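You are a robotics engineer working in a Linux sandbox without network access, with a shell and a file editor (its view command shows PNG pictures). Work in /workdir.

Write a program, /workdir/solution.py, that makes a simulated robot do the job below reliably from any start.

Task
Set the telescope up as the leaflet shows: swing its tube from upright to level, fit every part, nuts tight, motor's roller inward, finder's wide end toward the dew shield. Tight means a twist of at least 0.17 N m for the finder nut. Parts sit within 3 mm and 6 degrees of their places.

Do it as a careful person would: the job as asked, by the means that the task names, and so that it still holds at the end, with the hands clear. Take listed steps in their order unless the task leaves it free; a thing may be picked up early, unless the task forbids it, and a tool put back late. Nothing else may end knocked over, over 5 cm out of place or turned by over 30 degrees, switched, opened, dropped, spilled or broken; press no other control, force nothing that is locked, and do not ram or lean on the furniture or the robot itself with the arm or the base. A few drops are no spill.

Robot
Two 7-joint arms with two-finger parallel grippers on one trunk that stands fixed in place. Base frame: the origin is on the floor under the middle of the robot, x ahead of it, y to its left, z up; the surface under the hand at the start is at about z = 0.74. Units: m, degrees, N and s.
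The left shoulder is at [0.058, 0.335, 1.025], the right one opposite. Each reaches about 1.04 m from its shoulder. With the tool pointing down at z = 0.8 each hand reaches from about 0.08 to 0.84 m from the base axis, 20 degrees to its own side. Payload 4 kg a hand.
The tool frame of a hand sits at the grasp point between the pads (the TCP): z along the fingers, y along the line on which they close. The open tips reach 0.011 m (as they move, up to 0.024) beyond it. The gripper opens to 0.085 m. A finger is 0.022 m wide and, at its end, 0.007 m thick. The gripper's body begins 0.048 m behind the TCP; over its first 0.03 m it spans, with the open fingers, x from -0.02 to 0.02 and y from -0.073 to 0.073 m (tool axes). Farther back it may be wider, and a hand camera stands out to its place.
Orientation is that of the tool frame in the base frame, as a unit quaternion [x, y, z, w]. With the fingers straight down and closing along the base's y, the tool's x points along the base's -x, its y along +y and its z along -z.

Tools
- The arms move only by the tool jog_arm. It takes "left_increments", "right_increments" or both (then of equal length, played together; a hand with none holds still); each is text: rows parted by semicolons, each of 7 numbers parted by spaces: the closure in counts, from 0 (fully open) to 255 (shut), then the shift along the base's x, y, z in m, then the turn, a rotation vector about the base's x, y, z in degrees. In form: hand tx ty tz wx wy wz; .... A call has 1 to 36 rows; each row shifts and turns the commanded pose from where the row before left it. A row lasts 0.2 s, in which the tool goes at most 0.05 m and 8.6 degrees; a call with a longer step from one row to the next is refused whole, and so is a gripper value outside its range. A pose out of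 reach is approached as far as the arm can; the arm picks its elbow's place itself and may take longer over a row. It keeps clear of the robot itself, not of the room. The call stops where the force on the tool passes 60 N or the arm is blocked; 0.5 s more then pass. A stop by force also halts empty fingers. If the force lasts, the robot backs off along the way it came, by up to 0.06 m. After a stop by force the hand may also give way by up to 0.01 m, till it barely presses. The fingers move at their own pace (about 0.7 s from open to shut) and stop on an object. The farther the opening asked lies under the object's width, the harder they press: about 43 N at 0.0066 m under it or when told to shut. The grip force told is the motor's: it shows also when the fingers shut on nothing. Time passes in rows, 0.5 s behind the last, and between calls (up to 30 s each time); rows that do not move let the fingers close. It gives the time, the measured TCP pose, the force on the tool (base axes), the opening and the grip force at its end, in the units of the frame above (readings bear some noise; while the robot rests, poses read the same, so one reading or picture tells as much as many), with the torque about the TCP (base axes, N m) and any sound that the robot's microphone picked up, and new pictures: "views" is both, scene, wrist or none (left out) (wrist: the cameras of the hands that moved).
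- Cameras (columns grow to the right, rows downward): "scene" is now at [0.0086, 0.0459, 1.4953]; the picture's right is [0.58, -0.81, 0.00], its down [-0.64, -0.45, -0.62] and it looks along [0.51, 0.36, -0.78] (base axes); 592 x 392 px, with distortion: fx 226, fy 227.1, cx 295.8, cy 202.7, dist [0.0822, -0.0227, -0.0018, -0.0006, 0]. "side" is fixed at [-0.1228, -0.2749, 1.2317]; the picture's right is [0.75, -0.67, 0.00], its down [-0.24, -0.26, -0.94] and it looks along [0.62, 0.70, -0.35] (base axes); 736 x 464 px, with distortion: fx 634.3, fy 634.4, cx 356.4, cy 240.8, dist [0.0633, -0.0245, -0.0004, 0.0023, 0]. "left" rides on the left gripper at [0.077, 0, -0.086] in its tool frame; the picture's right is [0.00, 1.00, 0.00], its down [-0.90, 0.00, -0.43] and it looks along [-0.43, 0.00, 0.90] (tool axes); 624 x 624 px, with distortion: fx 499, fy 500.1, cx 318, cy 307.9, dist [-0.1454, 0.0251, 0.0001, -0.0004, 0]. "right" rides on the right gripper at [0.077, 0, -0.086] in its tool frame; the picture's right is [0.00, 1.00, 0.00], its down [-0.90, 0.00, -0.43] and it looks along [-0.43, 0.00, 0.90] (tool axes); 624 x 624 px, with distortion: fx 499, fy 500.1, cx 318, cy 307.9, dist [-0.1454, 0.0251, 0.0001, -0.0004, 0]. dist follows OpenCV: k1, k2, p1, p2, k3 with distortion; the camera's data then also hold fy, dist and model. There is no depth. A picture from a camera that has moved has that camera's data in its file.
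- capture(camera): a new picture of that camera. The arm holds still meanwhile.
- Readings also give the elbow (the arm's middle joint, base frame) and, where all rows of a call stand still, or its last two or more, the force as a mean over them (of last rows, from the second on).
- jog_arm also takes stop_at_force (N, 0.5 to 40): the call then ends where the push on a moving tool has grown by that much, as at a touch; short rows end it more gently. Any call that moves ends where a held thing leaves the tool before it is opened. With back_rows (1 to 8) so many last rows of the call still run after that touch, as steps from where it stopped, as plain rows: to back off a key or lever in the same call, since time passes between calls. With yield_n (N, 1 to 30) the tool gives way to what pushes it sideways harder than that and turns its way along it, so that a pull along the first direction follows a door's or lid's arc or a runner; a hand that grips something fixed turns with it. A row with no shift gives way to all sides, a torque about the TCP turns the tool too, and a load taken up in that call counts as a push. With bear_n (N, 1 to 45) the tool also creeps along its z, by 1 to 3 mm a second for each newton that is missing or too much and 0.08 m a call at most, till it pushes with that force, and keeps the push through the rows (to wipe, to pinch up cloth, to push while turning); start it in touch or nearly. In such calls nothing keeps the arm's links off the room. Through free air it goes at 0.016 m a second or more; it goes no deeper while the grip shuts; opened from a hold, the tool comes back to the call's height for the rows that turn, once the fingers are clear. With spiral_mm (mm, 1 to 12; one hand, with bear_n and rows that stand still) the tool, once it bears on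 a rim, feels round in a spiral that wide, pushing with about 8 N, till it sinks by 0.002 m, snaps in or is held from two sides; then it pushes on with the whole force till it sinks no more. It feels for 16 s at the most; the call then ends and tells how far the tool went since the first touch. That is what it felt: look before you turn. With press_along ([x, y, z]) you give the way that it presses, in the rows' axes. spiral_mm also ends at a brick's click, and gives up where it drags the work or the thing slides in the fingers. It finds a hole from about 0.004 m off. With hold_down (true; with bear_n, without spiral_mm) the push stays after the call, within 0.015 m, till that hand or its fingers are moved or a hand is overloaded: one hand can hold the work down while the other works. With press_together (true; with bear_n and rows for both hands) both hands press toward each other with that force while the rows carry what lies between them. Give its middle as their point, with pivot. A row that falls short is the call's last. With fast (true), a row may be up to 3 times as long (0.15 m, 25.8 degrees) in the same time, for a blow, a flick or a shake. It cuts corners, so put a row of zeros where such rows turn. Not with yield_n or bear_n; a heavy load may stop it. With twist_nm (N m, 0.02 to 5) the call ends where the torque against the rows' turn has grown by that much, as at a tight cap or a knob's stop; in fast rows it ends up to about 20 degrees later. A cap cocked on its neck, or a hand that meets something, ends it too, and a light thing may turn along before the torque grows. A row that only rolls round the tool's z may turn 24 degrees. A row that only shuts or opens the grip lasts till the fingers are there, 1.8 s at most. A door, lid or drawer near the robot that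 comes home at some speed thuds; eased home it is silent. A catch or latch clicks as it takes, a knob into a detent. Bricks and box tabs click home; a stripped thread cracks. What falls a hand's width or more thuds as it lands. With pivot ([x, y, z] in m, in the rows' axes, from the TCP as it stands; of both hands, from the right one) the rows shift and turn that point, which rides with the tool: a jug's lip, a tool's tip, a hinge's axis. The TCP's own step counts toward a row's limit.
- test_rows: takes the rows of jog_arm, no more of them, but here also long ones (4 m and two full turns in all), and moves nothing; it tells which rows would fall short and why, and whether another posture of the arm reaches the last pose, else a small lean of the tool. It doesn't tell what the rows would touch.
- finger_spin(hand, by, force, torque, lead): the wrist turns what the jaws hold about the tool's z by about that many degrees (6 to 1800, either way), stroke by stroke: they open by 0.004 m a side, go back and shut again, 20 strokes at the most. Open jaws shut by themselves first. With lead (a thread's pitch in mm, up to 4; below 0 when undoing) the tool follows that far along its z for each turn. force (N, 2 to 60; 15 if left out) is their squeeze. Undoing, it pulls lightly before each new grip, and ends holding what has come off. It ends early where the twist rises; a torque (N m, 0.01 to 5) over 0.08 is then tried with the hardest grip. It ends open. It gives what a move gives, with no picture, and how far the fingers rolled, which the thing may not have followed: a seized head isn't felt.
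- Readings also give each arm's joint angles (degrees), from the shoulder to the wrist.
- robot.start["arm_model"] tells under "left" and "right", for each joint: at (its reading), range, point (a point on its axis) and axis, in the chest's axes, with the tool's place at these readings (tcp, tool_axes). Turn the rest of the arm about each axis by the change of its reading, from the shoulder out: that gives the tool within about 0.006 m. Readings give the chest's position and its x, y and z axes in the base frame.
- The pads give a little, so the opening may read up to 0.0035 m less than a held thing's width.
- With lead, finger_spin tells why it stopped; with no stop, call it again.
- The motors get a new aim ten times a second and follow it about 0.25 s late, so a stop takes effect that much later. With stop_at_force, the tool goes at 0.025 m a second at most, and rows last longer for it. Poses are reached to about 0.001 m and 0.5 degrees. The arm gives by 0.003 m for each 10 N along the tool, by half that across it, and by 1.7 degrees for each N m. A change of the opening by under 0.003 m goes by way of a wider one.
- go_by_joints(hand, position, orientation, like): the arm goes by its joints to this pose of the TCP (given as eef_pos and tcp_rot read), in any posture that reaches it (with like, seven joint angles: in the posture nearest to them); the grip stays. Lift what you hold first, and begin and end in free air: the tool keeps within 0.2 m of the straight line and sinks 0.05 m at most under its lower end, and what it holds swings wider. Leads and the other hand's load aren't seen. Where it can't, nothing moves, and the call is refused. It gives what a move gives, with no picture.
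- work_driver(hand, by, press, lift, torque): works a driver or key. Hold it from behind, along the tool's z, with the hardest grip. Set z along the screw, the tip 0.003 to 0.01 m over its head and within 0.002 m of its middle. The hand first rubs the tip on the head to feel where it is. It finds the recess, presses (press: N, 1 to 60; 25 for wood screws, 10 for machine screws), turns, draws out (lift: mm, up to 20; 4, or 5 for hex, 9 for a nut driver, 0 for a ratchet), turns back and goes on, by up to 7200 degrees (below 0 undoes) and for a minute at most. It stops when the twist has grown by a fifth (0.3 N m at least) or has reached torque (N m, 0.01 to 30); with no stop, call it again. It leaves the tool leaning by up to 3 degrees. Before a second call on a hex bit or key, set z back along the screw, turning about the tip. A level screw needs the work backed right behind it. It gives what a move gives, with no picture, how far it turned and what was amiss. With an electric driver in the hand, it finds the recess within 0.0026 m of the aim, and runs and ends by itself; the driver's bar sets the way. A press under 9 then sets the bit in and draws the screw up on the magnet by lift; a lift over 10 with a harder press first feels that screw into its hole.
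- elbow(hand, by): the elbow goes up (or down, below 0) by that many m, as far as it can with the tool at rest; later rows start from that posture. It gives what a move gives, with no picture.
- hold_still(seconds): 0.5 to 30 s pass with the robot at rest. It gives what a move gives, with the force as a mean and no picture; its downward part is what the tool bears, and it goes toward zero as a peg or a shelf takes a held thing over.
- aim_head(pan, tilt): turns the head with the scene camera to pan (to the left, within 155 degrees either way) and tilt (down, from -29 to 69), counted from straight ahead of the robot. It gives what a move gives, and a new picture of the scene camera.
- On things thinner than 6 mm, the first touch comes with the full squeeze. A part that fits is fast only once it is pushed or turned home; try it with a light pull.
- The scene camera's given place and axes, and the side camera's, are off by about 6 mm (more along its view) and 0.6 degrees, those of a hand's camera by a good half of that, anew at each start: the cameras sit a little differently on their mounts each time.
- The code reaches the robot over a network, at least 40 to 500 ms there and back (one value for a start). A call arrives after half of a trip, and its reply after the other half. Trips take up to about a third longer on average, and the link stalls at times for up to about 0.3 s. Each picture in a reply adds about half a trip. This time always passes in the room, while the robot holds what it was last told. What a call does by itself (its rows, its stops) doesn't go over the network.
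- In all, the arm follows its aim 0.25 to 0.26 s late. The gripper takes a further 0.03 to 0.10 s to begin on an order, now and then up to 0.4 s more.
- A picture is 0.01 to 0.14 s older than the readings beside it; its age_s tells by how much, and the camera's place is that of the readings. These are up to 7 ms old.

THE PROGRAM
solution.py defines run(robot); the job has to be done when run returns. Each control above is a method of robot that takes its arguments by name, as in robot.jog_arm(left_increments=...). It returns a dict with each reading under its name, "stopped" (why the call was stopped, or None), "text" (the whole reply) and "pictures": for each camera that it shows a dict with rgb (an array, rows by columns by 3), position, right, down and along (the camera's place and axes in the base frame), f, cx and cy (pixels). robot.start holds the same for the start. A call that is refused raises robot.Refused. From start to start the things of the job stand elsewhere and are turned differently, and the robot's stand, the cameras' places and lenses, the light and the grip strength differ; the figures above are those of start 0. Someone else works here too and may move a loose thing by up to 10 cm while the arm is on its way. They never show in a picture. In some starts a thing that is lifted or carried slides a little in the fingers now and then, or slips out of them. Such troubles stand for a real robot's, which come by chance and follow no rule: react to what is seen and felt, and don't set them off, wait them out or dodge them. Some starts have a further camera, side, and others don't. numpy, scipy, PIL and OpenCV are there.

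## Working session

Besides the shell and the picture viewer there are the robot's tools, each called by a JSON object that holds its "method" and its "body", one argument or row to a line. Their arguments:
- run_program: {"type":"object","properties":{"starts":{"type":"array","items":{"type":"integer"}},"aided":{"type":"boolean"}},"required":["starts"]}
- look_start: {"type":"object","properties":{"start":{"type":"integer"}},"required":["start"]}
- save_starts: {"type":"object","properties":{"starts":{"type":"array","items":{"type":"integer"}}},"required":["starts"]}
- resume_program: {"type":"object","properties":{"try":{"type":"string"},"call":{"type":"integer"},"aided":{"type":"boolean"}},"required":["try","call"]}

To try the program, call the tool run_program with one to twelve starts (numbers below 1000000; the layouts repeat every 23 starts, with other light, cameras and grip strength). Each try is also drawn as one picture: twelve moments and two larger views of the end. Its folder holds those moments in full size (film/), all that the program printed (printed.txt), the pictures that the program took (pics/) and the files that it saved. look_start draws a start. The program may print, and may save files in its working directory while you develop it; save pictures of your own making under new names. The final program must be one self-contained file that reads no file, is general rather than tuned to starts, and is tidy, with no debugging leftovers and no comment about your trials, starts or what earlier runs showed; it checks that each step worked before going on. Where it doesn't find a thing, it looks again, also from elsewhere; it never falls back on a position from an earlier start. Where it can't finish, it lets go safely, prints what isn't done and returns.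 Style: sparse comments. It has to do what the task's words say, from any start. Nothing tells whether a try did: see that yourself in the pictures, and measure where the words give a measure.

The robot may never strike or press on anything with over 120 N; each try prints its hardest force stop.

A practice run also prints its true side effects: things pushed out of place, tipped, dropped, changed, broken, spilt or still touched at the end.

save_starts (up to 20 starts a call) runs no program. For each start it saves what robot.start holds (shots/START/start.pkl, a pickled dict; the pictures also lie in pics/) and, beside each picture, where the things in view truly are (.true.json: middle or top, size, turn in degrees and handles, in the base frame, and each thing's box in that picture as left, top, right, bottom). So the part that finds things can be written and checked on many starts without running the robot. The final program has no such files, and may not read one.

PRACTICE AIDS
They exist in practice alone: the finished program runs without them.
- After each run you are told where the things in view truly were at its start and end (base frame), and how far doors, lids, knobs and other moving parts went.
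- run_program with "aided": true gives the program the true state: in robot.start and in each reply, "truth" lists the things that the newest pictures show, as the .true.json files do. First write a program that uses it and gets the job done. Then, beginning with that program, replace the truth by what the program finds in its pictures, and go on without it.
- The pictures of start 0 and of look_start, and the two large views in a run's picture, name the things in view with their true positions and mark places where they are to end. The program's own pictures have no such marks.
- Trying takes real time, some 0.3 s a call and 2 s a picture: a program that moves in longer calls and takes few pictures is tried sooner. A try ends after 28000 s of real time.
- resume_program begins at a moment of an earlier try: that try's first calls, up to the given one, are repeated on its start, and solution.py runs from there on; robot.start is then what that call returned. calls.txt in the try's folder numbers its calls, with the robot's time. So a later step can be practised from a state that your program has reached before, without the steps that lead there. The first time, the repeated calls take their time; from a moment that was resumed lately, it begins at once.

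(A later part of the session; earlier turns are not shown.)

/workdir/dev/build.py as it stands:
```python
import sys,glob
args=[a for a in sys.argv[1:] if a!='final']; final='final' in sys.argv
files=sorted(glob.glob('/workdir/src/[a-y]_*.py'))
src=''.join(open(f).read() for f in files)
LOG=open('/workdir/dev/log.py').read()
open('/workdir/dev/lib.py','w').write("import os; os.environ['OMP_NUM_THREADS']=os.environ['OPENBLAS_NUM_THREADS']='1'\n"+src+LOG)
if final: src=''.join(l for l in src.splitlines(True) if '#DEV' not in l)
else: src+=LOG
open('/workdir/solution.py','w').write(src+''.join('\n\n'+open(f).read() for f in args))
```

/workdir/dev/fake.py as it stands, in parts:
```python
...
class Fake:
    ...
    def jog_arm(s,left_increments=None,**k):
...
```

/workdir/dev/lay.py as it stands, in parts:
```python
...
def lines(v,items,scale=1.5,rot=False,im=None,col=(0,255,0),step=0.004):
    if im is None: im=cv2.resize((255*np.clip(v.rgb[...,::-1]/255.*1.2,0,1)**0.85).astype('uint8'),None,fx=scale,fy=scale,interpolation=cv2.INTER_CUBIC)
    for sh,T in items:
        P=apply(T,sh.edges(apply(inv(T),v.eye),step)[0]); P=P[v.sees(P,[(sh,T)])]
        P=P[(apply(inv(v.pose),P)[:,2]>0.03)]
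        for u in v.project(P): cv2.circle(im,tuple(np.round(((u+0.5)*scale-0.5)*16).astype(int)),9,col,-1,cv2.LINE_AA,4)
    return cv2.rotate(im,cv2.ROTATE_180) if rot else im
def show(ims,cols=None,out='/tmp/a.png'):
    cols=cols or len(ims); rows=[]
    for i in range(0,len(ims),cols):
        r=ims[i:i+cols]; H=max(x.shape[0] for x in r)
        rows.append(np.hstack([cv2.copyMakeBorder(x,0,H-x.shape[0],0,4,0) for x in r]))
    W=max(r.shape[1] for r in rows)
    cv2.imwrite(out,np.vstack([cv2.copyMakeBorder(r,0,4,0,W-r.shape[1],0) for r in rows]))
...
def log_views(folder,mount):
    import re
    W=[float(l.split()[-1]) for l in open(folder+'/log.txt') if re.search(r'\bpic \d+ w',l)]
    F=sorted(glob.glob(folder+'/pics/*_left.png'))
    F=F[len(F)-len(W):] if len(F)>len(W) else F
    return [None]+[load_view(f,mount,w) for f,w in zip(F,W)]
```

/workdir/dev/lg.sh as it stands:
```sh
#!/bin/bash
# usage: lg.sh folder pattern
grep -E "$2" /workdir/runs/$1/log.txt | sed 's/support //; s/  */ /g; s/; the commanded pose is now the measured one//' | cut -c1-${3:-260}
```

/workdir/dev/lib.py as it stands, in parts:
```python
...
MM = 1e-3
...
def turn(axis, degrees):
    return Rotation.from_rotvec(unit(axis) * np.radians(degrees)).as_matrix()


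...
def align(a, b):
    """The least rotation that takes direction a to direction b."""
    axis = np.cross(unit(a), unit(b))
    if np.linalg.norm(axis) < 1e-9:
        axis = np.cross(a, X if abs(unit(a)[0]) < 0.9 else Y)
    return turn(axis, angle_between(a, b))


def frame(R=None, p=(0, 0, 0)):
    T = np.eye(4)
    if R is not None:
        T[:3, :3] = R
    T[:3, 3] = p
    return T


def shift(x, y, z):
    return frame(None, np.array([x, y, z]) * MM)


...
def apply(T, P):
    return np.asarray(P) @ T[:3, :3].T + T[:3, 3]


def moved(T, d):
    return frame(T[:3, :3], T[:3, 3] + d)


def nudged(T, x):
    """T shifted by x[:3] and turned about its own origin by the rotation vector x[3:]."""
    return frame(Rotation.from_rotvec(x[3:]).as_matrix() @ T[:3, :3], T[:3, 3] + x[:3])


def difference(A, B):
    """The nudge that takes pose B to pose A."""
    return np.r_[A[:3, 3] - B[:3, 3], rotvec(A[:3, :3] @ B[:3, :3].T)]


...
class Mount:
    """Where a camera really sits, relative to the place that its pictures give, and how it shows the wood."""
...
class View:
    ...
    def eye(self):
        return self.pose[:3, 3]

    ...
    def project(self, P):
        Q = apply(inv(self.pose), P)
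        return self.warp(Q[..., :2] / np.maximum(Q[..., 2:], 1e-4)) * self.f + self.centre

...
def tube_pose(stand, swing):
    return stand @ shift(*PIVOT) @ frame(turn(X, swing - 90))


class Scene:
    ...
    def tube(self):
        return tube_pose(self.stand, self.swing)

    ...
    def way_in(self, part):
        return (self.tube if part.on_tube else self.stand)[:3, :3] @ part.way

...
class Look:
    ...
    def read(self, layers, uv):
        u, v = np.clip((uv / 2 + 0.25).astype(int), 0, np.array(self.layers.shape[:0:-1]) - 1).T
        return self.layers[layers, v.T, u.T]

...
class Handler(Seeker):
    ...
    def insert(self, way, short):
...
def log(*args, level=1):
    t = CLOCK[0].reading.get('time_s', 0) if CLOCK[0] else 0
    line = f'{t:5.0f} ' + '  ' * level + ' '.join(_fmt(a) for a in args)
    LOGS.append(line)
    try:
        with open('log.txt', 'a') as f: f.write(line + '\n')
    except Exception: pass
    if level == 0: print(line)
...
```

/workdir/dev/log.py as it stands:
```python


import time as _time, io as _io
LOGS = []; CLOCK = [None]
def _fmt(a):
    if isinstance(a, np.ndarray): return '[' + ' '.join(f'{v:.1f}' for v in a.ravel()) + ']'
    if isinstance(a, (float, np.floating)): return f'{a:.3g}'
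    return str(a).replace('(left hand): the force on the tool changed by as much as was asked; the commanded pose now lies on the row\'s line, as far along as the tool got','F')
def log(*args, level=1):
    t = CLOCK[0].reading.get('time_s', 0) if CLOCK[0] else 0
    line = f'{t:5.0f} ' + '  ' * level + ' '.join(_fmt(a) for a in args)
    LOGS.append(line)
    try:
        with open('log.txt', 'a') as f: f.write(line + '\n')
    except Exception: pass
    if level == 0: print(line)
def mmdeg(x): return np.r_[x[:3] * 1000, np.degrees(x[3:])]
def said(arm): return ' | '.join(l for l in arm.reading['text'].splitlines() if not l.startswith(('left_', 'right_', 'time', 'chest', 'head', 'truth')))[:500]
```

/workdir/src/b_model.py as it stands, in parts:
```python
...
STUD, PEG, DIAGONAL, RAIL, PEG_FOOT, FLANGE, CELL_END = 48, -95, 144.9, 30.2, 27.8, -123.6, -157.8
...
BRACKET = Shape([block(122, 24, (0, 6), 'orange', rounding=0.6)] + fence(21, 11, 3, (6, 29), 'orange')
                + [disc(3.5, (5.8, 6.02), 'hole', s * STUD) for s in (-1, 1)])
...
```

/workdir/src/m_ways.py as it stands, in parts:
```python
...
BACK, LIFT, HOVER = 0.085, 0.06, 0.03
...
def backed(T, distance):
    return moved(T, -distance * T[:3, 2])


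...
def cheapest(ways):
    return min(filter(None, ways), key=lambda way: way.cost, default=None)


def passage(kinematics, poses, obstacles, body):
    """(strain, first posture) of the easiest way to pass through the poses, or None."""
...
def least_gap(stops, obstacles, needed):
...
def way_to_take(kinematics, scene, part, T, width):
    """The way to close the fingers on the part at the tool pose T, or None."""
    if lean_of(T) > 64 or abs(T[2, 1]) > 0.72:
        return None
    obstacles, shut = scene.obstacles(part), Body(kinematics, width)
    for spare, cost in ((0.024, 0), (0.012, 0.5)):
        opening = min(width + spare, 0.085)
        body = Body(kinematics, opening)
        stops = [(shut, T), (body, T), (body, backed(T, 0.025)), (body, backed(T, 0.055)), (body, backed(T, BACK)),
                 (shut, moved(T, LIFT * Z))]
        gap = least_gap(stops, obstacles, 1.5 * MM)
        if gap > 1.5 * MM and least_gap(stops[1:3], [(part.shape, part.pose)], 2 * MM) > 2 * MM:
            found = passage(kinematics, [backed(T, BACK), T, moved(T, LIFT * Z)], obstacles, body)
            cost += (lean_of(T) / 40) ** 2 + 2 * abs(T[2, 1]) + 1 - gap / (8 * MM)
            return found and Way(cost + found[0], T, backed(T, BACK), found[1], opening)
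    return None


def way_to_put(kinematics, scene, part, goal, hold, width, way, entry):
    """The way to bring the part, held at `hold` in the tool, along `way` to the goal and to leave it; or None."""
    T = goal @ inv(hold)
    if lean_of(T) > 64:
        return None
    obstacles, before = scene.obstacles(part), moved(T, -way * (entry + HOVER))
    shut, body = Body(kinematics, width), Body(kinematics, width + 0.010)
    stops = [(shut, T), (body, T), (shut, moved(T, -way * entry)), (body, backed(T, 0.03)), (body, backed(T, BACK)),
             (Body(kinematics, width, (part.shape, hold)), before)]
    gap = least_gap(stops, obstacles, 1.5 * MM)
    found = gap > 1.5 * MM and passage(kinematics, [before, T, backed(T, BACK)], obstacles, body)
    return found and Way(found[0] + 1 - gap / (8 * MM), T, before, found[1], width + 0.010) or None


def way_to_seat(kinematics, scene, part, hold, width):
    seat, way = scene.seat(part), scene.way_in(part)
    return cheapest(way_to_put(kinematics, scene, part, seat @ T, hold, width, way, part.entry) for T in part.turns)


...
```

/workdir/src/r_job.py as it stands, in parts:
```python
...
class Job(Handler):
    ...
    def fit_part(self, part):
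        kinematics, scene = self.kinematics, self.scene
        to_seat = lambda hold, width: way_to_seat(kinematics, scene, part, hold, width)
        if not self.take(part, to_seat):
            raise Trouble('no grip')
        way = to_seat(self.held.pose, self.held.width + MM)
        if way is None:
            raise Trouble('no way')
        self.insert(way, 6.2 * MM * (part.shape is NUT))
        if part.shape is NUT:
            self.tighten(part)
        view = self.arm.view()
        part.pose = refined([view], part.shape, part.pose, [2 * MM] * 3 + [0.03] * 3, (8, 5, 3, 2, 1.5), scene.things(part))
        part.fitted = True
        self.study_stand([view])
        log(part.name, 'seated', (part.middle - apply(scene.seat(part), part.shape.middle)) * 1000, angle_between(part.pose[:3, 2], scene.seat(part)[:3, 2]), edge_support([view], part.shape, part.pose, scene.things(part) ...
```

```bash
cd /workdir; cat runs/013_start39/log.txt | cut -c1-250 | tail -12; cat dev/t_ways.py dev/t_find.py dev/run_survey.py dev/fake.py
```

```text
   39     pic 6 w 0.0853
   48     pic 7 w 0.0853
   48   calibrated [-0.4 -0.1 0.2 -0.3 16.7 -0.5 4.3 1.7 0.8 1.2 0.9]
   48   take keypad grip 0.76 way 0.156 lean 12 q [-42.3 33.9 0.0 96.8 7.6 59.6 28.9]
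   60     pic 8 w 0.0643
   60     confirm [-0.3 -0.2 0.1 -0.1 -0.1 0.5] 0.924
   65     pic 9 w 0.0643
   65     confirm [-0.1 0.2 0.1 -0.2 0.1 -0.1] 0.865
   67     shut 39.8 of 40 force [0.1 0.2 0.6]
   69     pic 10 w 0.0398
   69     hold [0.7 0.0 0.5 -0.1 -0.0 -0.1] support 0.816
   69 keypad TROUBLE no way
import sys,time
from lay import *
for s in [int(a) for a in sys.argv[1:]] or range(23):
    k=Kinematics(start(s),'left'); sc=Scene(); fill(sc,truth(s)); out=[]; t0=time.time()
    for i,p in enumerate(sc.parts):
        if i==4:
            w=way_to_swing(k,sc); out.append('SW:'+(f'{w.cost:.1f}' if w else 'NONE')); sc.move_stand(sc.stand,90)
        if p.pose is None: p.pose=sc.seat(p); p.fitted=True; out.append('?'); continue
        res={}
        def onward(g):
            res[g]=way_to_seat(k,sc,p,inv(g.pose),g.width); return res[g]
        b=best_grip(k,sc,p,onward); tag=''
        if b is None:
            spots=free_spots(sc,p,p.middle,4)
            def onward(g):
                res[g]=way_to_rest(k,sc,p,inv(g.pose),g.width,p.rests[0],spots); return res[g]
            b=best_grip(k,sc,p,onward); tag='R'
        out.append(p.name[:2]+p.name.split()[-1][0]+':'+(f'{tag}{b[0].cost+b[1].cost+res[b[0]].cost:.1f}'+(f'/{lean_of(b[1].pose):.0f}/{lean_of(res[b[0]].pose):.0f}' if lean_of(b[1].pose)+lean_of(res[b[0]].pose)>1 else '') if b else 'NONE'))
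        p.pose=sc.seat(p); p.fitted=True
    print(s,*out,f'{time.time()-t0:.0f}s',flush=True)
import sys,time
from lay import *
from label import RUNS
cal=pickle.load(open('cal.pkl','rb'))
sel=[int(a) for a in sys.argv[1:]]
for s,f in RUNS:
    if sel and s not in sel: continue
    m=Mount(); m.pose=cal[s][0]; V=run_views(f,m)[1:]; tr=Scene(); fill(tr,truth(s))
    sc=Scene(); sc.stand=sc.ground=cal[s][1]; sc.leaflet=tr.leaflet
    t=time.time(); L=[Look(v,sc.things()+[(ROOM_THINGS,sc.ground)]) for v in V]; print('start',s,round(time.time()-t,1))
    for p,q in zip(sc.parts,tr.parts):
        t=time.time(); S=sightings(sc,p,L)
        out=[]
        for x in S[:4]:
            mid=apply(x.pose,p.shape.middle)
            q=min((q for q in tr.parts if q.name==p.name),key=lambda q:np.linalg.norm(q.middle-mid))
            d=np.linalg.norm(mid-q.middle)*1000; tilt=angle_between(x.pose[:3,2],Z)
            ok=p.same_pose(x.pose,q.pose,1,12) or q.truth['tilt']>10
            out.append(f'[{x.paint:.2f} {x.edges:.2f} d{d:.0f} t{tilt:.0f}{"" if ok else " ROT"}]')
        print(f'  {p.name[:14]:14} t{q.truth["tilt"]}',*out,round(time.time()-t,1))
def run(robot):
    m = Mover(robot); arm, scene = m.arm, m.scene
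    for t in robot.start['truth']:
        if t['name'] == 'telescope tube': stand = frame(None, np.array(t['pivot']) - [0.04, 0, 0.2])
    m.make_room()
    v = m.look_at(np.array([0.52, 0.48, 0.75]), 0.6, unit([-0.35, -0.05, 1]))
    scene.stand = scene.ground = stand; scene.leaflet = stand @ shift(255, 320, -9)
    P = lambda *p: apply(stand, np.array(p) * MM)
    todo = [(P(-30, -50, 50), 0.33, (-0.4, -0.6, 1))]
    todo += [(P(x, y, 0), 0.45, Z) for x, y in ((-110, -340), (130, -330), (130, -100), (130, 100), (130, 360), (-110, 330), (-110, 110), (-110, -110))]
    todo += [(P(-20, 50, 90), 0.33, (-0.45, 0.7, 1))]
    for target, d, toward in todo:
        if m.look_at(target, d, unit(toward)) is None: print('none', target)
"""kinematic stand-in for the robot, to dry-run plans"""
from lay import *
class Fake:
    class Refused(Exception): pass
    def __init__(s,n):
        s.start=start(n); s.start['truth']=truth(n); s.k=Kinematics(s.start,'left'); s.r=dict(s.start); s.q=np.radians(s.r['left_joint angles'])
        s.T=frame(Rotation.from_quat(s.r['left_tcp_rot']).as_matrix(),s.r['left_eef_pos']); s.t=0; s.cam=inv(s.T)@View(s.start['pictures']['left'],Mount()).given; s.w=0.085
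    def out(s):
        return {'stopped':None,'text':'','time_s':round(s.t,1),'left_eef_pos':s.T[:3,3].tolist(),'left_tcp_rot':Rotation.from_matrix(s.T[:3,:3]).as_quat().tolist(),'left_joint angles':np.degrees(s.q).tolist(),'left_width':s.w}
    def jog_arm(s,left_increments=None,**k):
        for row in (left_increments or '').split(';'):
            if not row: continue
            v=np.array(row.split(),float); assert np.linalg.norm(v[1:4])<=0.05 and np.linalg.norm(v[4:])<=8.6
            s.T=nudged(s.T,np.r_[v[1:4],np.radians(v[4:])]); s.t+=0.2
            s.w=np.interp(v[0],[0,100,170,255],[0.085,0.0524,0.0284,0.0001])
            q=s.q.copy(); q[2]*=0.9
            Q,ok=s.k.settle(s.T,[q]); s.q=Q[0]
            if not ok[0]: print('  unreachable',np.round(s.T[:3,3],3))
        s.t+=0.5
        return s.out()
    def go_by_joints(s,hand,position,orientation,like):
        s.T=frame(Rotation.from_quat(orientation).as_matrix(),position); q=np.radians(like); s.t+=0.9+np.degrees(np.abs(q-s.q).max())/20; s.q=q
        return s.out()
    def capture(s,camera):
        C=s.T@s.cam
        return {'pictures':{'left':dict(s.start['pictures']['left'],position=C[:3,3],right=C[:3,0],down=C[:3,1],along=C[:3,2])}}
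```

```bash
cd /workdir; python3 - <<'E'
import re
s=open('src/m_ways.py').read()
s=s.replace('''def way_to_put(kinematics, scene, part, goal, hold, width, way, entry):''','''def way_to_put(kinematics, scene, part, goal, hold, width, way, entry, needed=1.5 * MM):''')
s=s.replace('''    gap = least_gap(stops, obstacles, 1.5 * MM)
    found = gap > 1.5 * MM and passage(kinematics, [before, T, backed(T, BACK)], obstacles, body)''','''    gap = least_gap(stops, obstacles, needed)
    found = gap > needed and passage(kinematics, [before, T, backed(T, BACK)], obstacles, body)''')
s=s.replace('''def way_to_seat(kinematics, scene, part, hold, width):
    seat, way = scene.seat(part), scene.way_in(part)
    return cheapest(way_to_put(kinematics, scene, part, seat @ T, hold, width, way, part.entry) for T in part.turns)''','''def way_to_seat(kinematics, scene, part, hold, width, needed=1.5 * MM):
    seat, way = scene.seat(part), scene.way_in(part)
    return cheapest(way_to_put(kinematics, scene, part, seat @ T, hold, width, way, part.entry, needed) for T in part.turns)''')
open('src/m_ways.py','w').write(s)
s=open('src/r_job.py').read()
s=s.replace("way = to_seat(self.held.pose, self.held.width + MM)","way = way_to_seat(kinematics, scene, part, self.held.pose, self.held.width + MM, -MM)")
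open('src/r_job.py','w').write(s)
E
python3 dev/build.py dev/run_aid.py
```

```text
(no output)
```

{"method": "run_program", "body": {
  "starts": [39],
  "aided": true
}}

```text
start 39: the program ran to its end; ended at 1003 s after 380 calls; force stops 0; side effects: none; picture: runs/014_start39/film.png
truly, at the start (base frame, m): roller motor middle [0.386, 0.918, 0.761], turned -27.0 degrees; battery pack middle [0.409, 0.765, 0.766], turned -85.0 degrees; keypad middle [0.303, 0.63, 0.76], turned -81.0 degrees; blue eyepiece middle [0.302, 0.326, 0.778], turned -21.0 degrees; green eyepiece middle [0.34, 0.51, 0.775], turned -65.0 degrees; red eyepiece middle [0.473, 0.269, 0.782], turned 168.0 degrees; barlow lens middle [0.682, 0.266, 0.77], turned -86.0 degrees; counterweight middle [0.318, 0.423, 0.76], turned -25.0 degrees; dew shield middle [0.57, 0.775, 0.781], turned -1.0 degrees; finder bracket middle [0.387, 0.718, 0.764], turned -1.0 degrees; finder scope middle [0.656, 0.503, 0.763], turned -81.0 degrees; finder nut middle [0.406, 0.315, 0.756], turned -23.0 degrees; finder nut middle [0.697, 0.154, 0.747], turned -164.0 degrees; telescope tube middle [0.538, 0.512, 0.956], turned to -0.0 degrees (shut 0.0, open 90.0); telescope stand middle [0.5, 0.51, 0.857], turned -90.0 degrees; telescope board middle [0.455, 0.51, 0.75], turned -90.0 degrees
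truly, at the end (base frame, m): roller motor middle [0.468, 0.563, 0.949], turned -90.0 degrees; battery pack middle [0.453, 0.639, 0.784], turned -90.0 degrees; keypad middle [0.451, 0.505, 0.778], turned 90.0 degrees; blue eyepiece middle [0.451, 0.441, 0.798], turned -105.0 degrees; green eyepiece middle [0.452, 0.383, 0.795], turned -90.0 degrees; red eyepiece middle [0.541, 0.656, 1.043], turned 31.0 degrees; barlow lens middle [0.54, 0.655, 1.002], turned -45.0 degrees; counterweight middle [0.539, 0.415, 0.988], turned 30.0 degrees; dew shield middle [0.54, 0.356, 0.948], turned -82.0 degrees; finder bracket middle [0.539, 0.51, 0.994], turned -90.0 degrees; finder scope middle [0.539, 0.514, 1.02], turned -90.0 degrees; finder nut middle [0.54, 0.462, 0.993], turned 133.0 degrees; finder nut middle [0.54, 0.558, 0.992], turned -123.0 degrees; telescope tube middle [0.537, 0.503, 0.951], turned to 89.8 degrees (shut 0.0, open 90.0); telescope stand middle [0.5, 0.51, 0.857], turned -90.0 degrees; telescope board middle [0.455, 0.51, 0.75], turned -90.0 degrees
truly, parts that move: telescope tube turns from 0 (shut) to 90 (open) degrees: -0 at the start, -0 to 90 on the way, 89.8 at the end
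   86 keypad seated [-0.9 -0.0 1.7] 0.301 0.87
  117 battery pack seated [-0.2 1.0 0.4] 0.248 0.777
  154 blue eyepiece seated [-0.3 -1.0 1.6] 1.68 0.765
  186 green eyepiece seated [-0.9 -0.4 0.9] 1.45 0.736
  255 roller motor seated [-0.3 0.7 -0.2] 1.11 0.645
  311 dew shield seated [0.0 0.2 1.1] 0.414 0.874
  351 counterweight seated [-0.8 0.9 1.0] 0.2 0.784
  388 finder bracket seated [-0.6 0.2 -0.6] 0.682 0.755
  629 finder nut seated [0.0 -0.2 0.6] 0.113 0.795
  863 finder nut seated [0.1 -0.2 0.4] 0.375 0.795
  916 finder scope seated [-0.5 2.4 12.2] 3.08 0.613
  958 barlow lens seated [-0.4 0.4 -0.5] 0.155 0.782
 1003 red eyepiece seated [-1.0 0.7 0.0] 1.76 0.762
```

View /workdir/runs/014_start39/film.png

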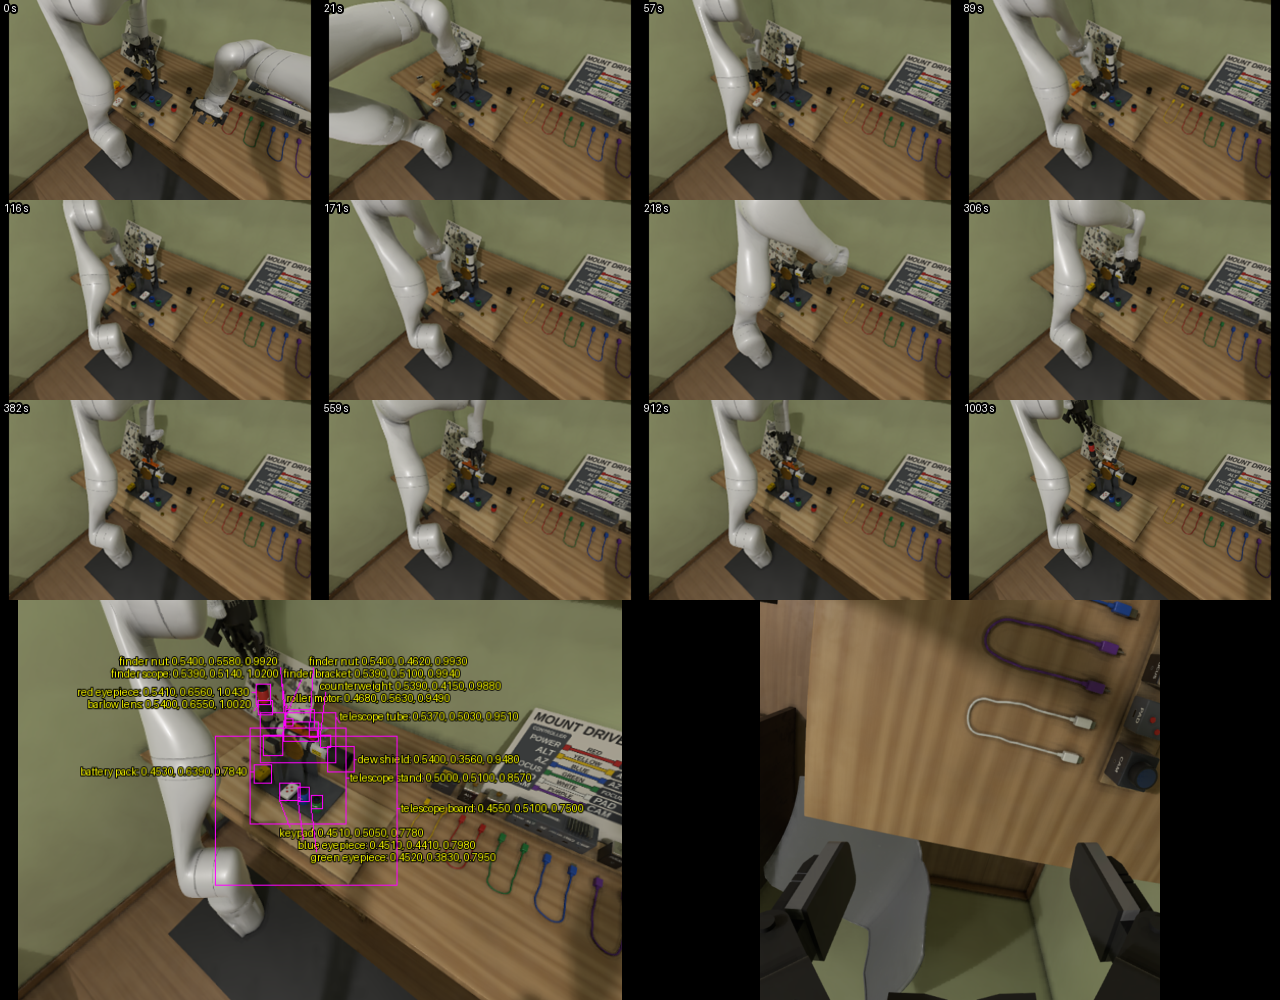

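```bash
cd /workdir; dev/lg.sh 014_start39 'in:|spiral|spin|seated|SOUND' 330; dev/lg.sh 014_start39 '.' 200 | awk '$1>=863 && $1<=916'
```

```text
 82 in: lacking 0.828 stopped in row 5 F force [-0.5 0.2 0.9] off [0.6 -0.1 0.8 -0.0 -0.4 0.3]
 86 keypad seated [-0.9 -0.0 1.7] 0.301 0.87
 114 in: lacking 1.14 stopped in row 6 F force [-1.1 0.0 0.3] off [0.4 0.7 1.1 0.2 -0.0 0.1]
 117 battery pack seated [-0.2 1.0 0.4] 0.248 0.777
 150 in: lacking 0.881 stopped in row 10 F force [1.1 -1.0 0.6] off [0.2 0.1 0.9 -0.0 -0.2 0.1]
 154 blue eyepiece seated [-0.3 -1.0 1.6] 1.68 0.765
 182 in: lacking 0.706 stopped in row 11 F force [1.6 0.0 0.3] off [-0.0 0.3 0.7 -0.1 0.0 0.1]
 186 green eyepiece seated [-0.9 -0.4 0.9] 1.45 0.736
 251 in: lacking 0.551 stopped in row 5 F force [0.1 0.5 -2.5] off [-0.0 0.7 0.6 0.1 0.3 0.1]
 255 roller motor seated [-0.3 0.7 -0.2] 1.11 0.645
 287 in: lacking 32.9 stopped in row 4 F force [0.6 0.1 -0.7] off [0.5 -32.9 -0.2 0.3 0.2 -0.1]
 306 spiral: lacking -0.577 force [0.9 -5.1 -1.0] off [-0.6 0.6 3.2 -1.5 -0.4 0.4] .0] | the left tool went since the first touch: [-0.0015, 0.0008, 0.0027]
 311 dew shield seated [0.0 0.2 1.1] 0.414 0.874
 348 in: lacking 1.66 stopped in row 12 F force [0.7 -0.4 0.2] off [-0.5 0.5 1.7 -0.0 -0.2 0.2]
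 351 counterweight seated [-0.8 0.9 1.0] 0.2 0.784
 384 in: lacking 0.614 stopped in row 9 F force [0.6 0.2 0.6] off [-0.0 0.0 0.6 -0.2 -0.2 0.1]
 388 finder bracket seated [-0.6 0.2 -0.6] 0.682 0.755
 423 in: lacking 1.17 stopped in row 5 F force [0.5 0.0 0.1] off [0.1 0.1 7.4 0.2 0.0 -0.0]
 500 spin [0.2 -0.4 5.1] torque [0.2 0.0 0.0] fingers rolled: 780.0 | strokes: 5
 559 spin [-0.0 -0.5 3.3] torque [0.5 0.0 0.1] fingers rolled: 750.0 | strokes: 5
 625 spin [-0.1 0.0 1.0] torque [0.0 0.2 -0.3] fingers rolled: 640.0 | strokes: 6 | stopped: the twist at the wrist rose to the torque asked for
 629 finder nut seated [0.0 -0.2 0.6] 0.113 0.795
 658 in: lacking 1.3 stopped in row 5 F force [0.4 -1.1 -0.2] off [-0.2 0.6 7.5 0.2 -0.3 -0.3]
 735 spin [0.2 0.3 5.8] torque [0.0 0.2 0.1] fingers rolled: 770.0 | strokes: 5
 807 spin [0.5 0.5 3.7] torque [0.2 -0.3 0.0] fingers rolled: 920.0 | strokes: 6
 859 spin [0.5 -0.3 2.3] torque [0.2 -0.2 0.1] fingers rolled: 476.0 | strokes: 5 | stopped: the twist at the wrist rose to the torque asked for
 863 finder nut seated [0.1 -0.2 0.4] 0.375 0.795
 894 in: lacking 20.6 stopped in row 4 F force [-1.7 -0.8 -0.9] off [0.1 -0.4 20.6 -0.2 0.1 0.1]
 912 spiral: lacking 9.37 force [2.7 9.0 3.4] off [-1.1 2.6 9.4 -1.3 -1.1 2.3] .0] | the left tool went since the first touch: [-0.0014, 0.0028, -0.0028]
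 916 finder scope seated [-0.5 2.4 12.2] 3.08 0.613
 954 in: lacking 0.558 stopped in row 10 F force [0.2 1.2 0.7] off [0.1 -0.0 0.6 -0.0 0.1 0.2]
 958 barlow lens seated [-0.4 0.4 -0.5] 0.155 0.782
 999 in: lacking 1.24 stopped in row 10 F force [0.2 -0.2 -0.3] off [0.4 0.3 1.2 -0.1 0.2 -0.1]
 1003 red eyepiece seated [-1.0 0.7 0.0] 1.76 0.762
 863 pic 69 w 0.0347
 863 stand [-0.4 -0.1 -0.0 0.1 -0.0] swing 90 0.749 0.779
 863 finder nut seated [0.1 -0.2 0.4] 0.375 0.795
 863 take finder scope grip 0.3 way 0.798 lean 0.168 q [-18.2 50.8 0.0 59.1 0.1 69.9 -81.4]
 876 pic 70 w 0.0444
 876 confirm [0.1 -0.2 -0.1 0.2 0.0 -0.1] 0.898
 881 pic 71 w 0.0442
 881 confirm [0.2 -1.1 -0.0 -0.7 -0.1 -0.0] 0.841
 882 shut 19.8 of 20.4 force [-0.3 0.2 0.3]
 884 pic 72 w 0.0198
 884 hold [-0.4 -0.1 -0.0 -0.1 0.7 0.1] 0.837
 890 pic 73 w 0.0198
 890 hold [0.1 0.0 -0.2 0.0 0.0 -0.1] 0.812
 890 stand [0.2 0.8 0.0 -0.1 -0.0] swing 90 0.668 0.668
 891 pic 74 w 0.0198
 891 hold [-0.3 -0.1 -0.1 -0.1 -0.4 0.2] 0.741
 891 stand [0.2 -0.3 0.0 0.1 -0.0] swing 90 0.612 0.663
 892 steer [1.0 0.9 0.7]
 893 steer [-0.1 0.1 -0.4]
 894 in: lacking 20.6 stopped in row 4 F force [-1.7 -0.8 -0.9] off [0.1 -0.4 20.6 -0.2 0.1 0.1]
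 912 spiral: lacking 9.37 force [2.7 9.0 3.4] off [-1.1 2.6 9.4 -1.3 -1.1 2.3] .0] | the left tool went since the first touch: [-0.0014, 0.0028, -0.0028]
 916 lag jog_arm [-1.6 -5.7 -3.5 -0.8 0.6 -0.2] [-23.0 29.0 3.0 63.0 -3.0 88.0 -67.0]
 916 pic 75 w 0.0301
 916 stand [-0.2 0.6 0.0 -0.0 -0.0] swing 90 0.675 0.703
 916 finder scope seated [-0.5 2.4 12.2] 3.08 0.613
 916 take barlow lens grip 0.16 way 0.149 lean 12 q [9.4 41.2 0.0 78.9 7.5 49.6 147.2]
```

```bash
cd /workdir; rm -f /tmp/a.png; python3 - <<'E'
import sys; sys.path.insert(0,'dev')
from lay import *
m=Mount(); V=log_views('runs/014_start39',m)
print(len(V))
print([l for l in open('runs/014_start39/log.txt') if 'pic' in l and 380<float(l.split()[0])<430])
ims=[lines(V[i],[],1.0) for i in (69,73,74,75,79,80)]
show(ims,3)
E
```

```text
88
['  388     pic 57 w 0.0277\n', '  398     pic 58 w 0.048\n', '  402     pic 59 w 0.048\n', '  406     pic 60 w 0.024\n', '  418     pic 61 w 0.024\n', '  420     pic 62 w 0.024\n']
```

View /tmp/a.png

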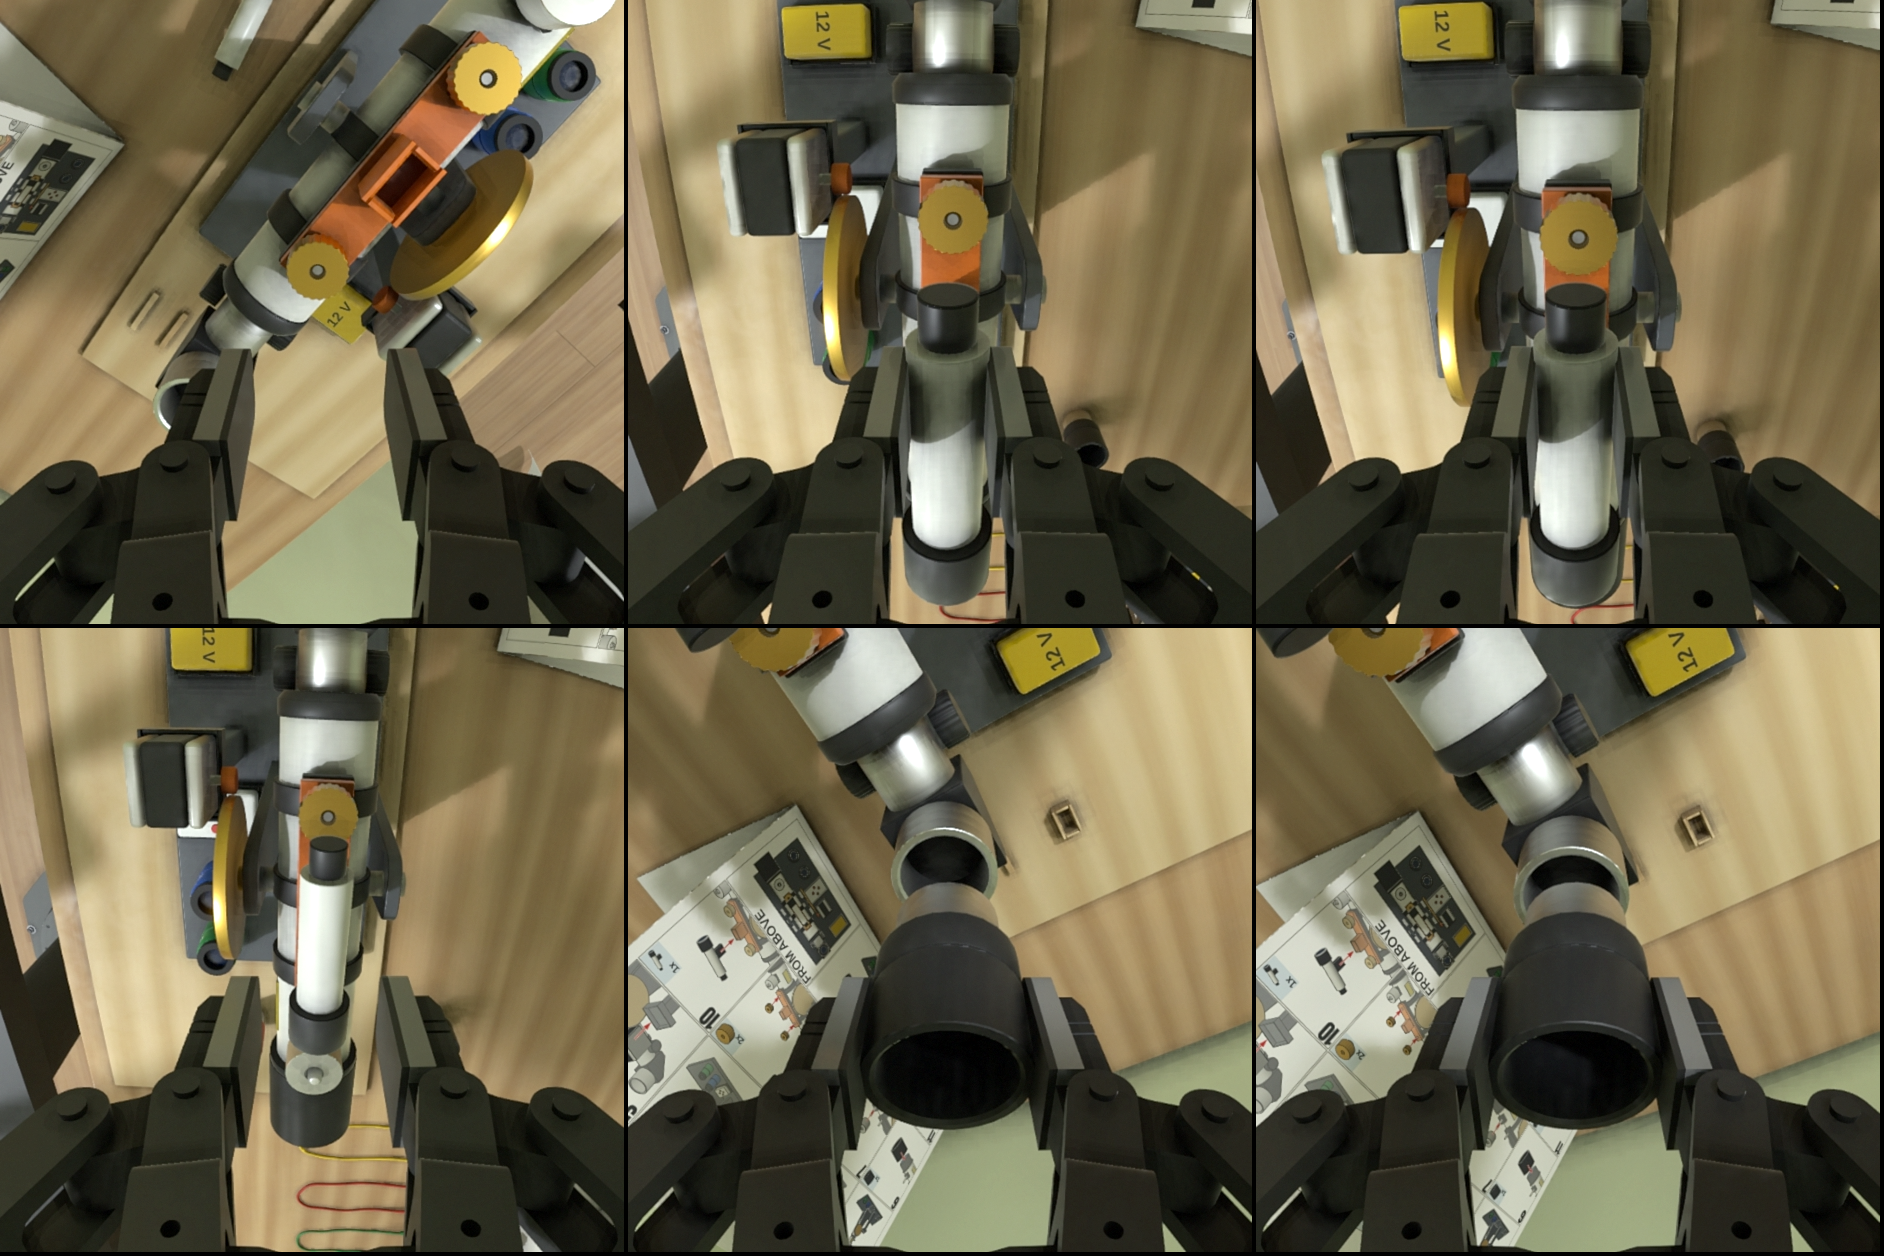

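```bash
cd /workdir; rm -f /tmp/a.png; dev/lg.sh 014_start39 'calibrated|take finder br'; dev/lg.sh 014_start39 'pic' | awk '$1>=351 && $1<=390'; python3 - <<'E'
import sys; sys.path.insert(0,'dev')
from lay import *
m=Mount(); m.pose=nudged(np.eye(4),np.array([-0.5,4.3,1.7,0.8,1.2,0.9])*1e-3); V=log_views('runs/014_start39',m)
stand=frame(None,[0.4996,0.51,0.7492]); tube=tube_pose(stand,90)
B=tube@shift(0,0,RAIL)@frame(turn(Z,90))
ims=[]
def crop(v,T,P,r=60,s=6,sh=BRACKET):
    u=v.project(apply(T,np.array(P)*MM)).astype(int)
    out=[]
    for items in ([],[(sh,T)]):
        im=lines(v,items,s,step=0.001)
        im=cv2.copyMakeBorder(im,r*s,r*s,r*s,r*s,0)
        out.append(im[u[1]*s:(u[1]+2*r)*s,u[0]*s:(u[0]+2*r)*s])
    return out
for i in (69,57,62): ims+=crop(V[i],B,(0,0,20),50,5)
show(ims[::2]+ims[1::2],3)
E
```

```text
 45 calibrated [-0.4 -0.1 0.3 0.3 11.5 -0.4 4.5 1.5 0.9 0.8 0.3]
 351 take finder bracket grip 0 way 2.31e-05 lean 0.000115 q [-50.1 36.7 0.0 88.8 0.0 54.5 51.0]
 351 pic 51 w 0.0425
 362 pic 52 w 0.0408
 367 pic 53 w 0.0408
 371 pic 54 w 0.0171
 378 pic 55 w 0.0167
 379 pic 56 w 0.0167
 388 pic 57 w 0.0277
```

View /tmp/a.png

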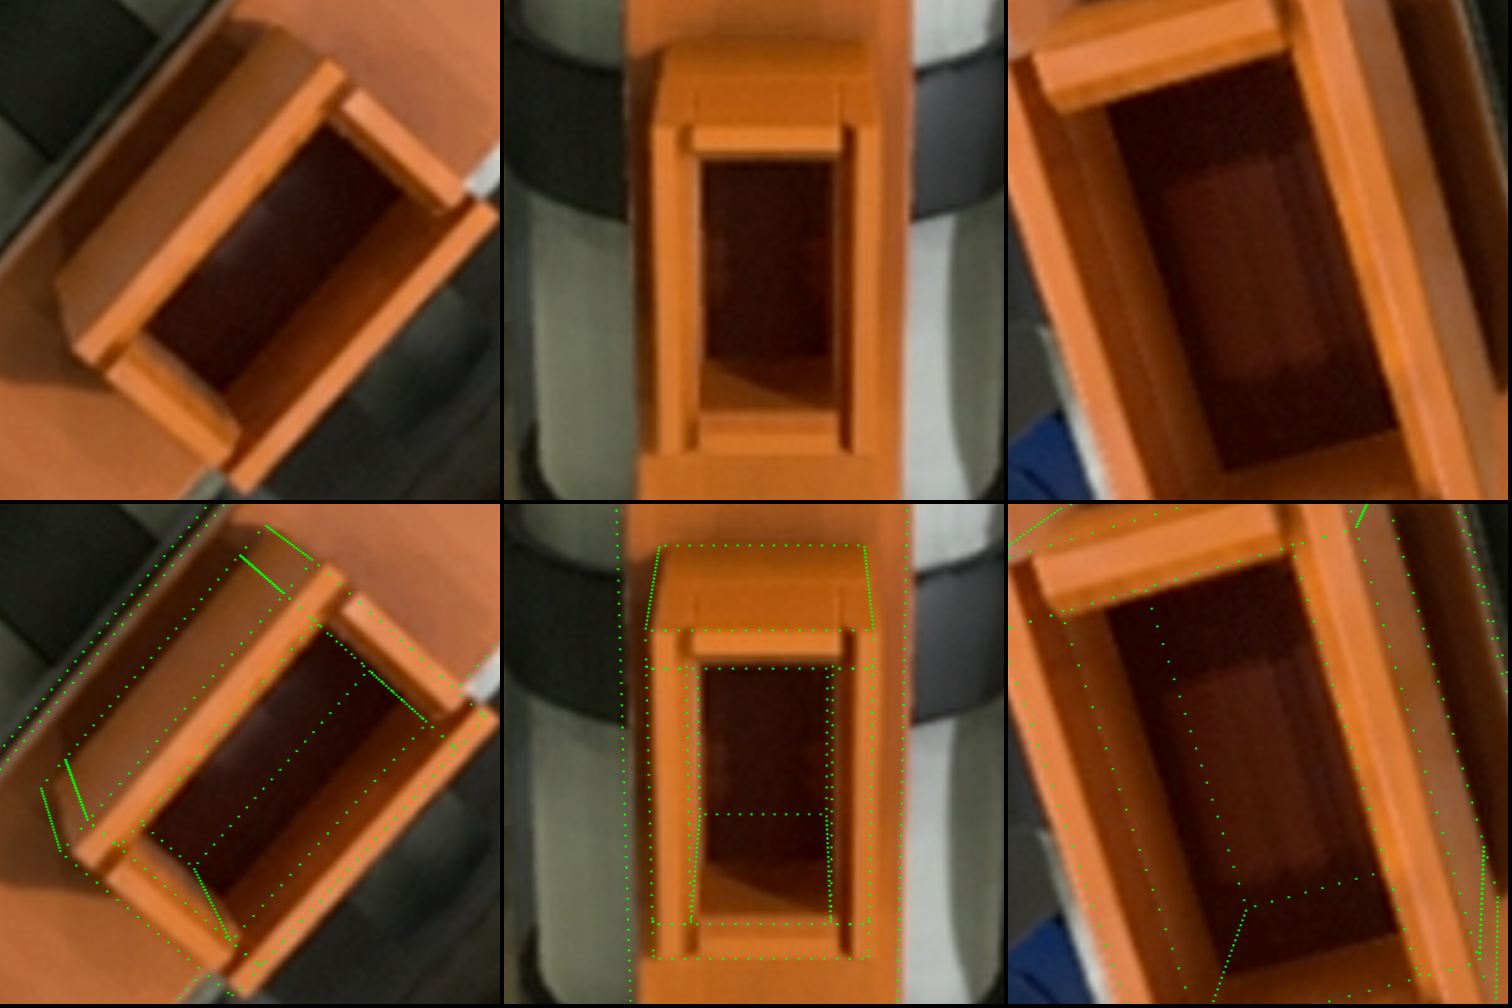

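```bash
cd /workdir; tail -4 runs/014_start39/calls.txt | cut -c1-200; cat > dev/run_x.py <<'E'
def run(robot):
    s = robot.start
    print(list(s.keys()))
    T = frame(Rotation.from_quat(s['left_tcp_rot']).as_matrix(), s['left_eef_pos'])
    def go(A, B, grip, **k):
        d = difference(B, A); n = int(max(1, np.linalg.norm(d[:3]) / k.pop('pace', 0.03), np.degrees(np.linalg.norm(d[3:])) / 8)) + 1
        r = robot.jog_arm(left_increments=';'.join([f'{grip} ' + ' '.join(f'{v / n:.6f}' for v in (*d[:3], *np.degrees(d[3:])))] * n), **k)
        print(r['left_eef_pos'], r['left_wrist_force'], r['stopped'])
        return frame(Rotation.from_quat(r['left_tcp_rot']).as_matrix(), r['left_eef_pos'])
    R = align(T[:3, 2], -Z) @ T[:3, :3]
    T = go(T, frame(R, T[:3, 3] + 0.03 * Z), 255)
    T = go(T, frame(R, [0.5395, 0.51, 1.10]), 255)
    T = go(T, frame(R, [0.5395, 0.51, 1.04]), 255, stop_at_force=3, pace=0.003)
    T = go(T, moved(T, -0.012 * Z), 255, stop_at_force=15, pace=0.002)
    T = go(T, moved(T, 0.05 * Z), 255)
E
python3 dev/build.py dev/run_x.py
```

```text
377 1000.3 s jog_arm
378 1002.0 s jog_arm
379 1003.0 s jog_arm
380 1003.0 s capture
```

{"method": "resume_program", "body": {
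  "try": "014_start39",
  "call": 379
}}

```text
start 39: the program ran to its end; ended at 1013 s after 5 calls; force stops 0; side effects: none; picture: runs/015_start39/film.png
truly, at the start (base frame, m): roller motor middle [0.386, 0.918, 0.761], turned -27.0 degrees; battery pack middle [0.409, 0.765, 0.766], turned -85.0 degrees; keypad middle [0.303, 0.63, 0.76], turned -81.0 degrees; blue eyepiece middle [0.302, 0.326, 0.778], turned -21.0 degrees; green eyepiece middle [0.34, 0.51, 0.775], turned -65.0 degrees; red eyepiece middle [0.473, 0.269, 0.782], turned 168.0 degrees; barlow lens middle [0.682, 0.266, 0.77], turned -86.0 degrees; counterweight middle [0.318, 0.423, 0.76], turned -25.0 degrees; dew shield middle [0.57, 0.775, 0.781], turned -1.0 degrees; finder bracket middle [0.387, 0.718, 0.764], turned -1.0 degrees; finder scope middle [0.656, 0.503, 0.763], turned -81.0 degrees; finder nut middle [0.406, 0.315, 0.756], turned -23.0 degrees; finder nut middle [0.697, 0.154, 0.747], turned -164.0 degrees; telescope tube middle [0.538, 0.512, 0.956], turned to -0.0 degrees (shut 0.0, open 90.0); telescope stand middle [0.5, 0.51, 0.857], turned -90.0 degrees; telescope board middle [0.455, 0.51, 0.75], turned -90.0 degrees
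truly, at the end (base frame, m): roller motor middle [0.468, 0.563, 0.949], turned -90.0 degrees; battery pack middle [0.453, 0.639, 0.784], turned -90.0 degrees; keypad middle [0.451, 0.505, 0.778], turned 90.0 degrees; blue eyepiece middle [0.451, 0.441, 0.798], turned -105.0 degrees; green eyepiece middle [0.452, 0.383, 0.795], turned -90.0 degrees; red eyepiece middle [0.541, 0.656, 1.043], turned 31.0 degrees; barlow lens middle [0.54, 0.655, 1.002], turned -45.0 degrees; counterweight middle [0.539, 0.415, 0.988], turned 30.0 degrees; dew shield middle [0.54, 0.356, 0.948], turned -82.0 degrees; finder bracket middle [0.539, 0.51, 0.994], turned -90.0 degrees; finder scope middle [0.539, 0.514, 1.02], turned -90.0 degrees; finder nut middle [0.54, 0.462, 0.993], turned 133.0 degrees; finder nut middle [0.54, 0.558, 0.992], turned -123.0 degrees; telescope tube middle [0.537, 0.503, 0.951], turned to 89.8 degrees (shut 0.0, open 90.0); telescope stand middle [0.5, 0.51, 0.857], turned -90.0 degrees; telescope board middle [0.455, 0.51, 0.75], turned -90.0 degrees
truly, parts that move: telescope tube turns from 0 (shut) to 90 (open) degrees: -0 at the start, -0 to 90 on the way, 89.8 at the end
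['stopped', 'text', 'time_s', 'left_eef_pos', 'left_tcp_rot', 'left_wrist_force', 'left_torque', 'left_width', 'left_gripper_force', 'left_joint angles', 'left_elbow', 'right_eef_pos', 'right_tcp_rot', 'right_wrist_force', 'right_torque', 'right_width', 'right_gripper_force', 'right_joint angles', 'right_elbow', "left joints allow a turn about the tool's z of", 'chest position', 'chest axes', 'head pan, tilt', 'pictures', 'arm_model']
[0.5204, 0.6561, 1.1843] [-0.2, 0.3, 0.7] None
[0.5381, 0.5081, 1.0987] [0.1, 0.0, 0.7] None
[0.5395, 0.5106, 1.0628] [-0.8, 0.2, 1.1] stopped in row 14 (left hand): the force on the tool changed by as much as was asked; the commanded pose now lies on the row's line, as far along as the tool got
[0.5412, 0.5107, 1.0627] [0.0, 0.5, 0.2] stopped in row 7 (left hand): the force on the tool changed by as much as was asked; the commanded pose now lies on the row's line, as far along as the tool got
[0.5392, 0.5097, 1.1108] [0.7, 0.1, -0.2] None
```

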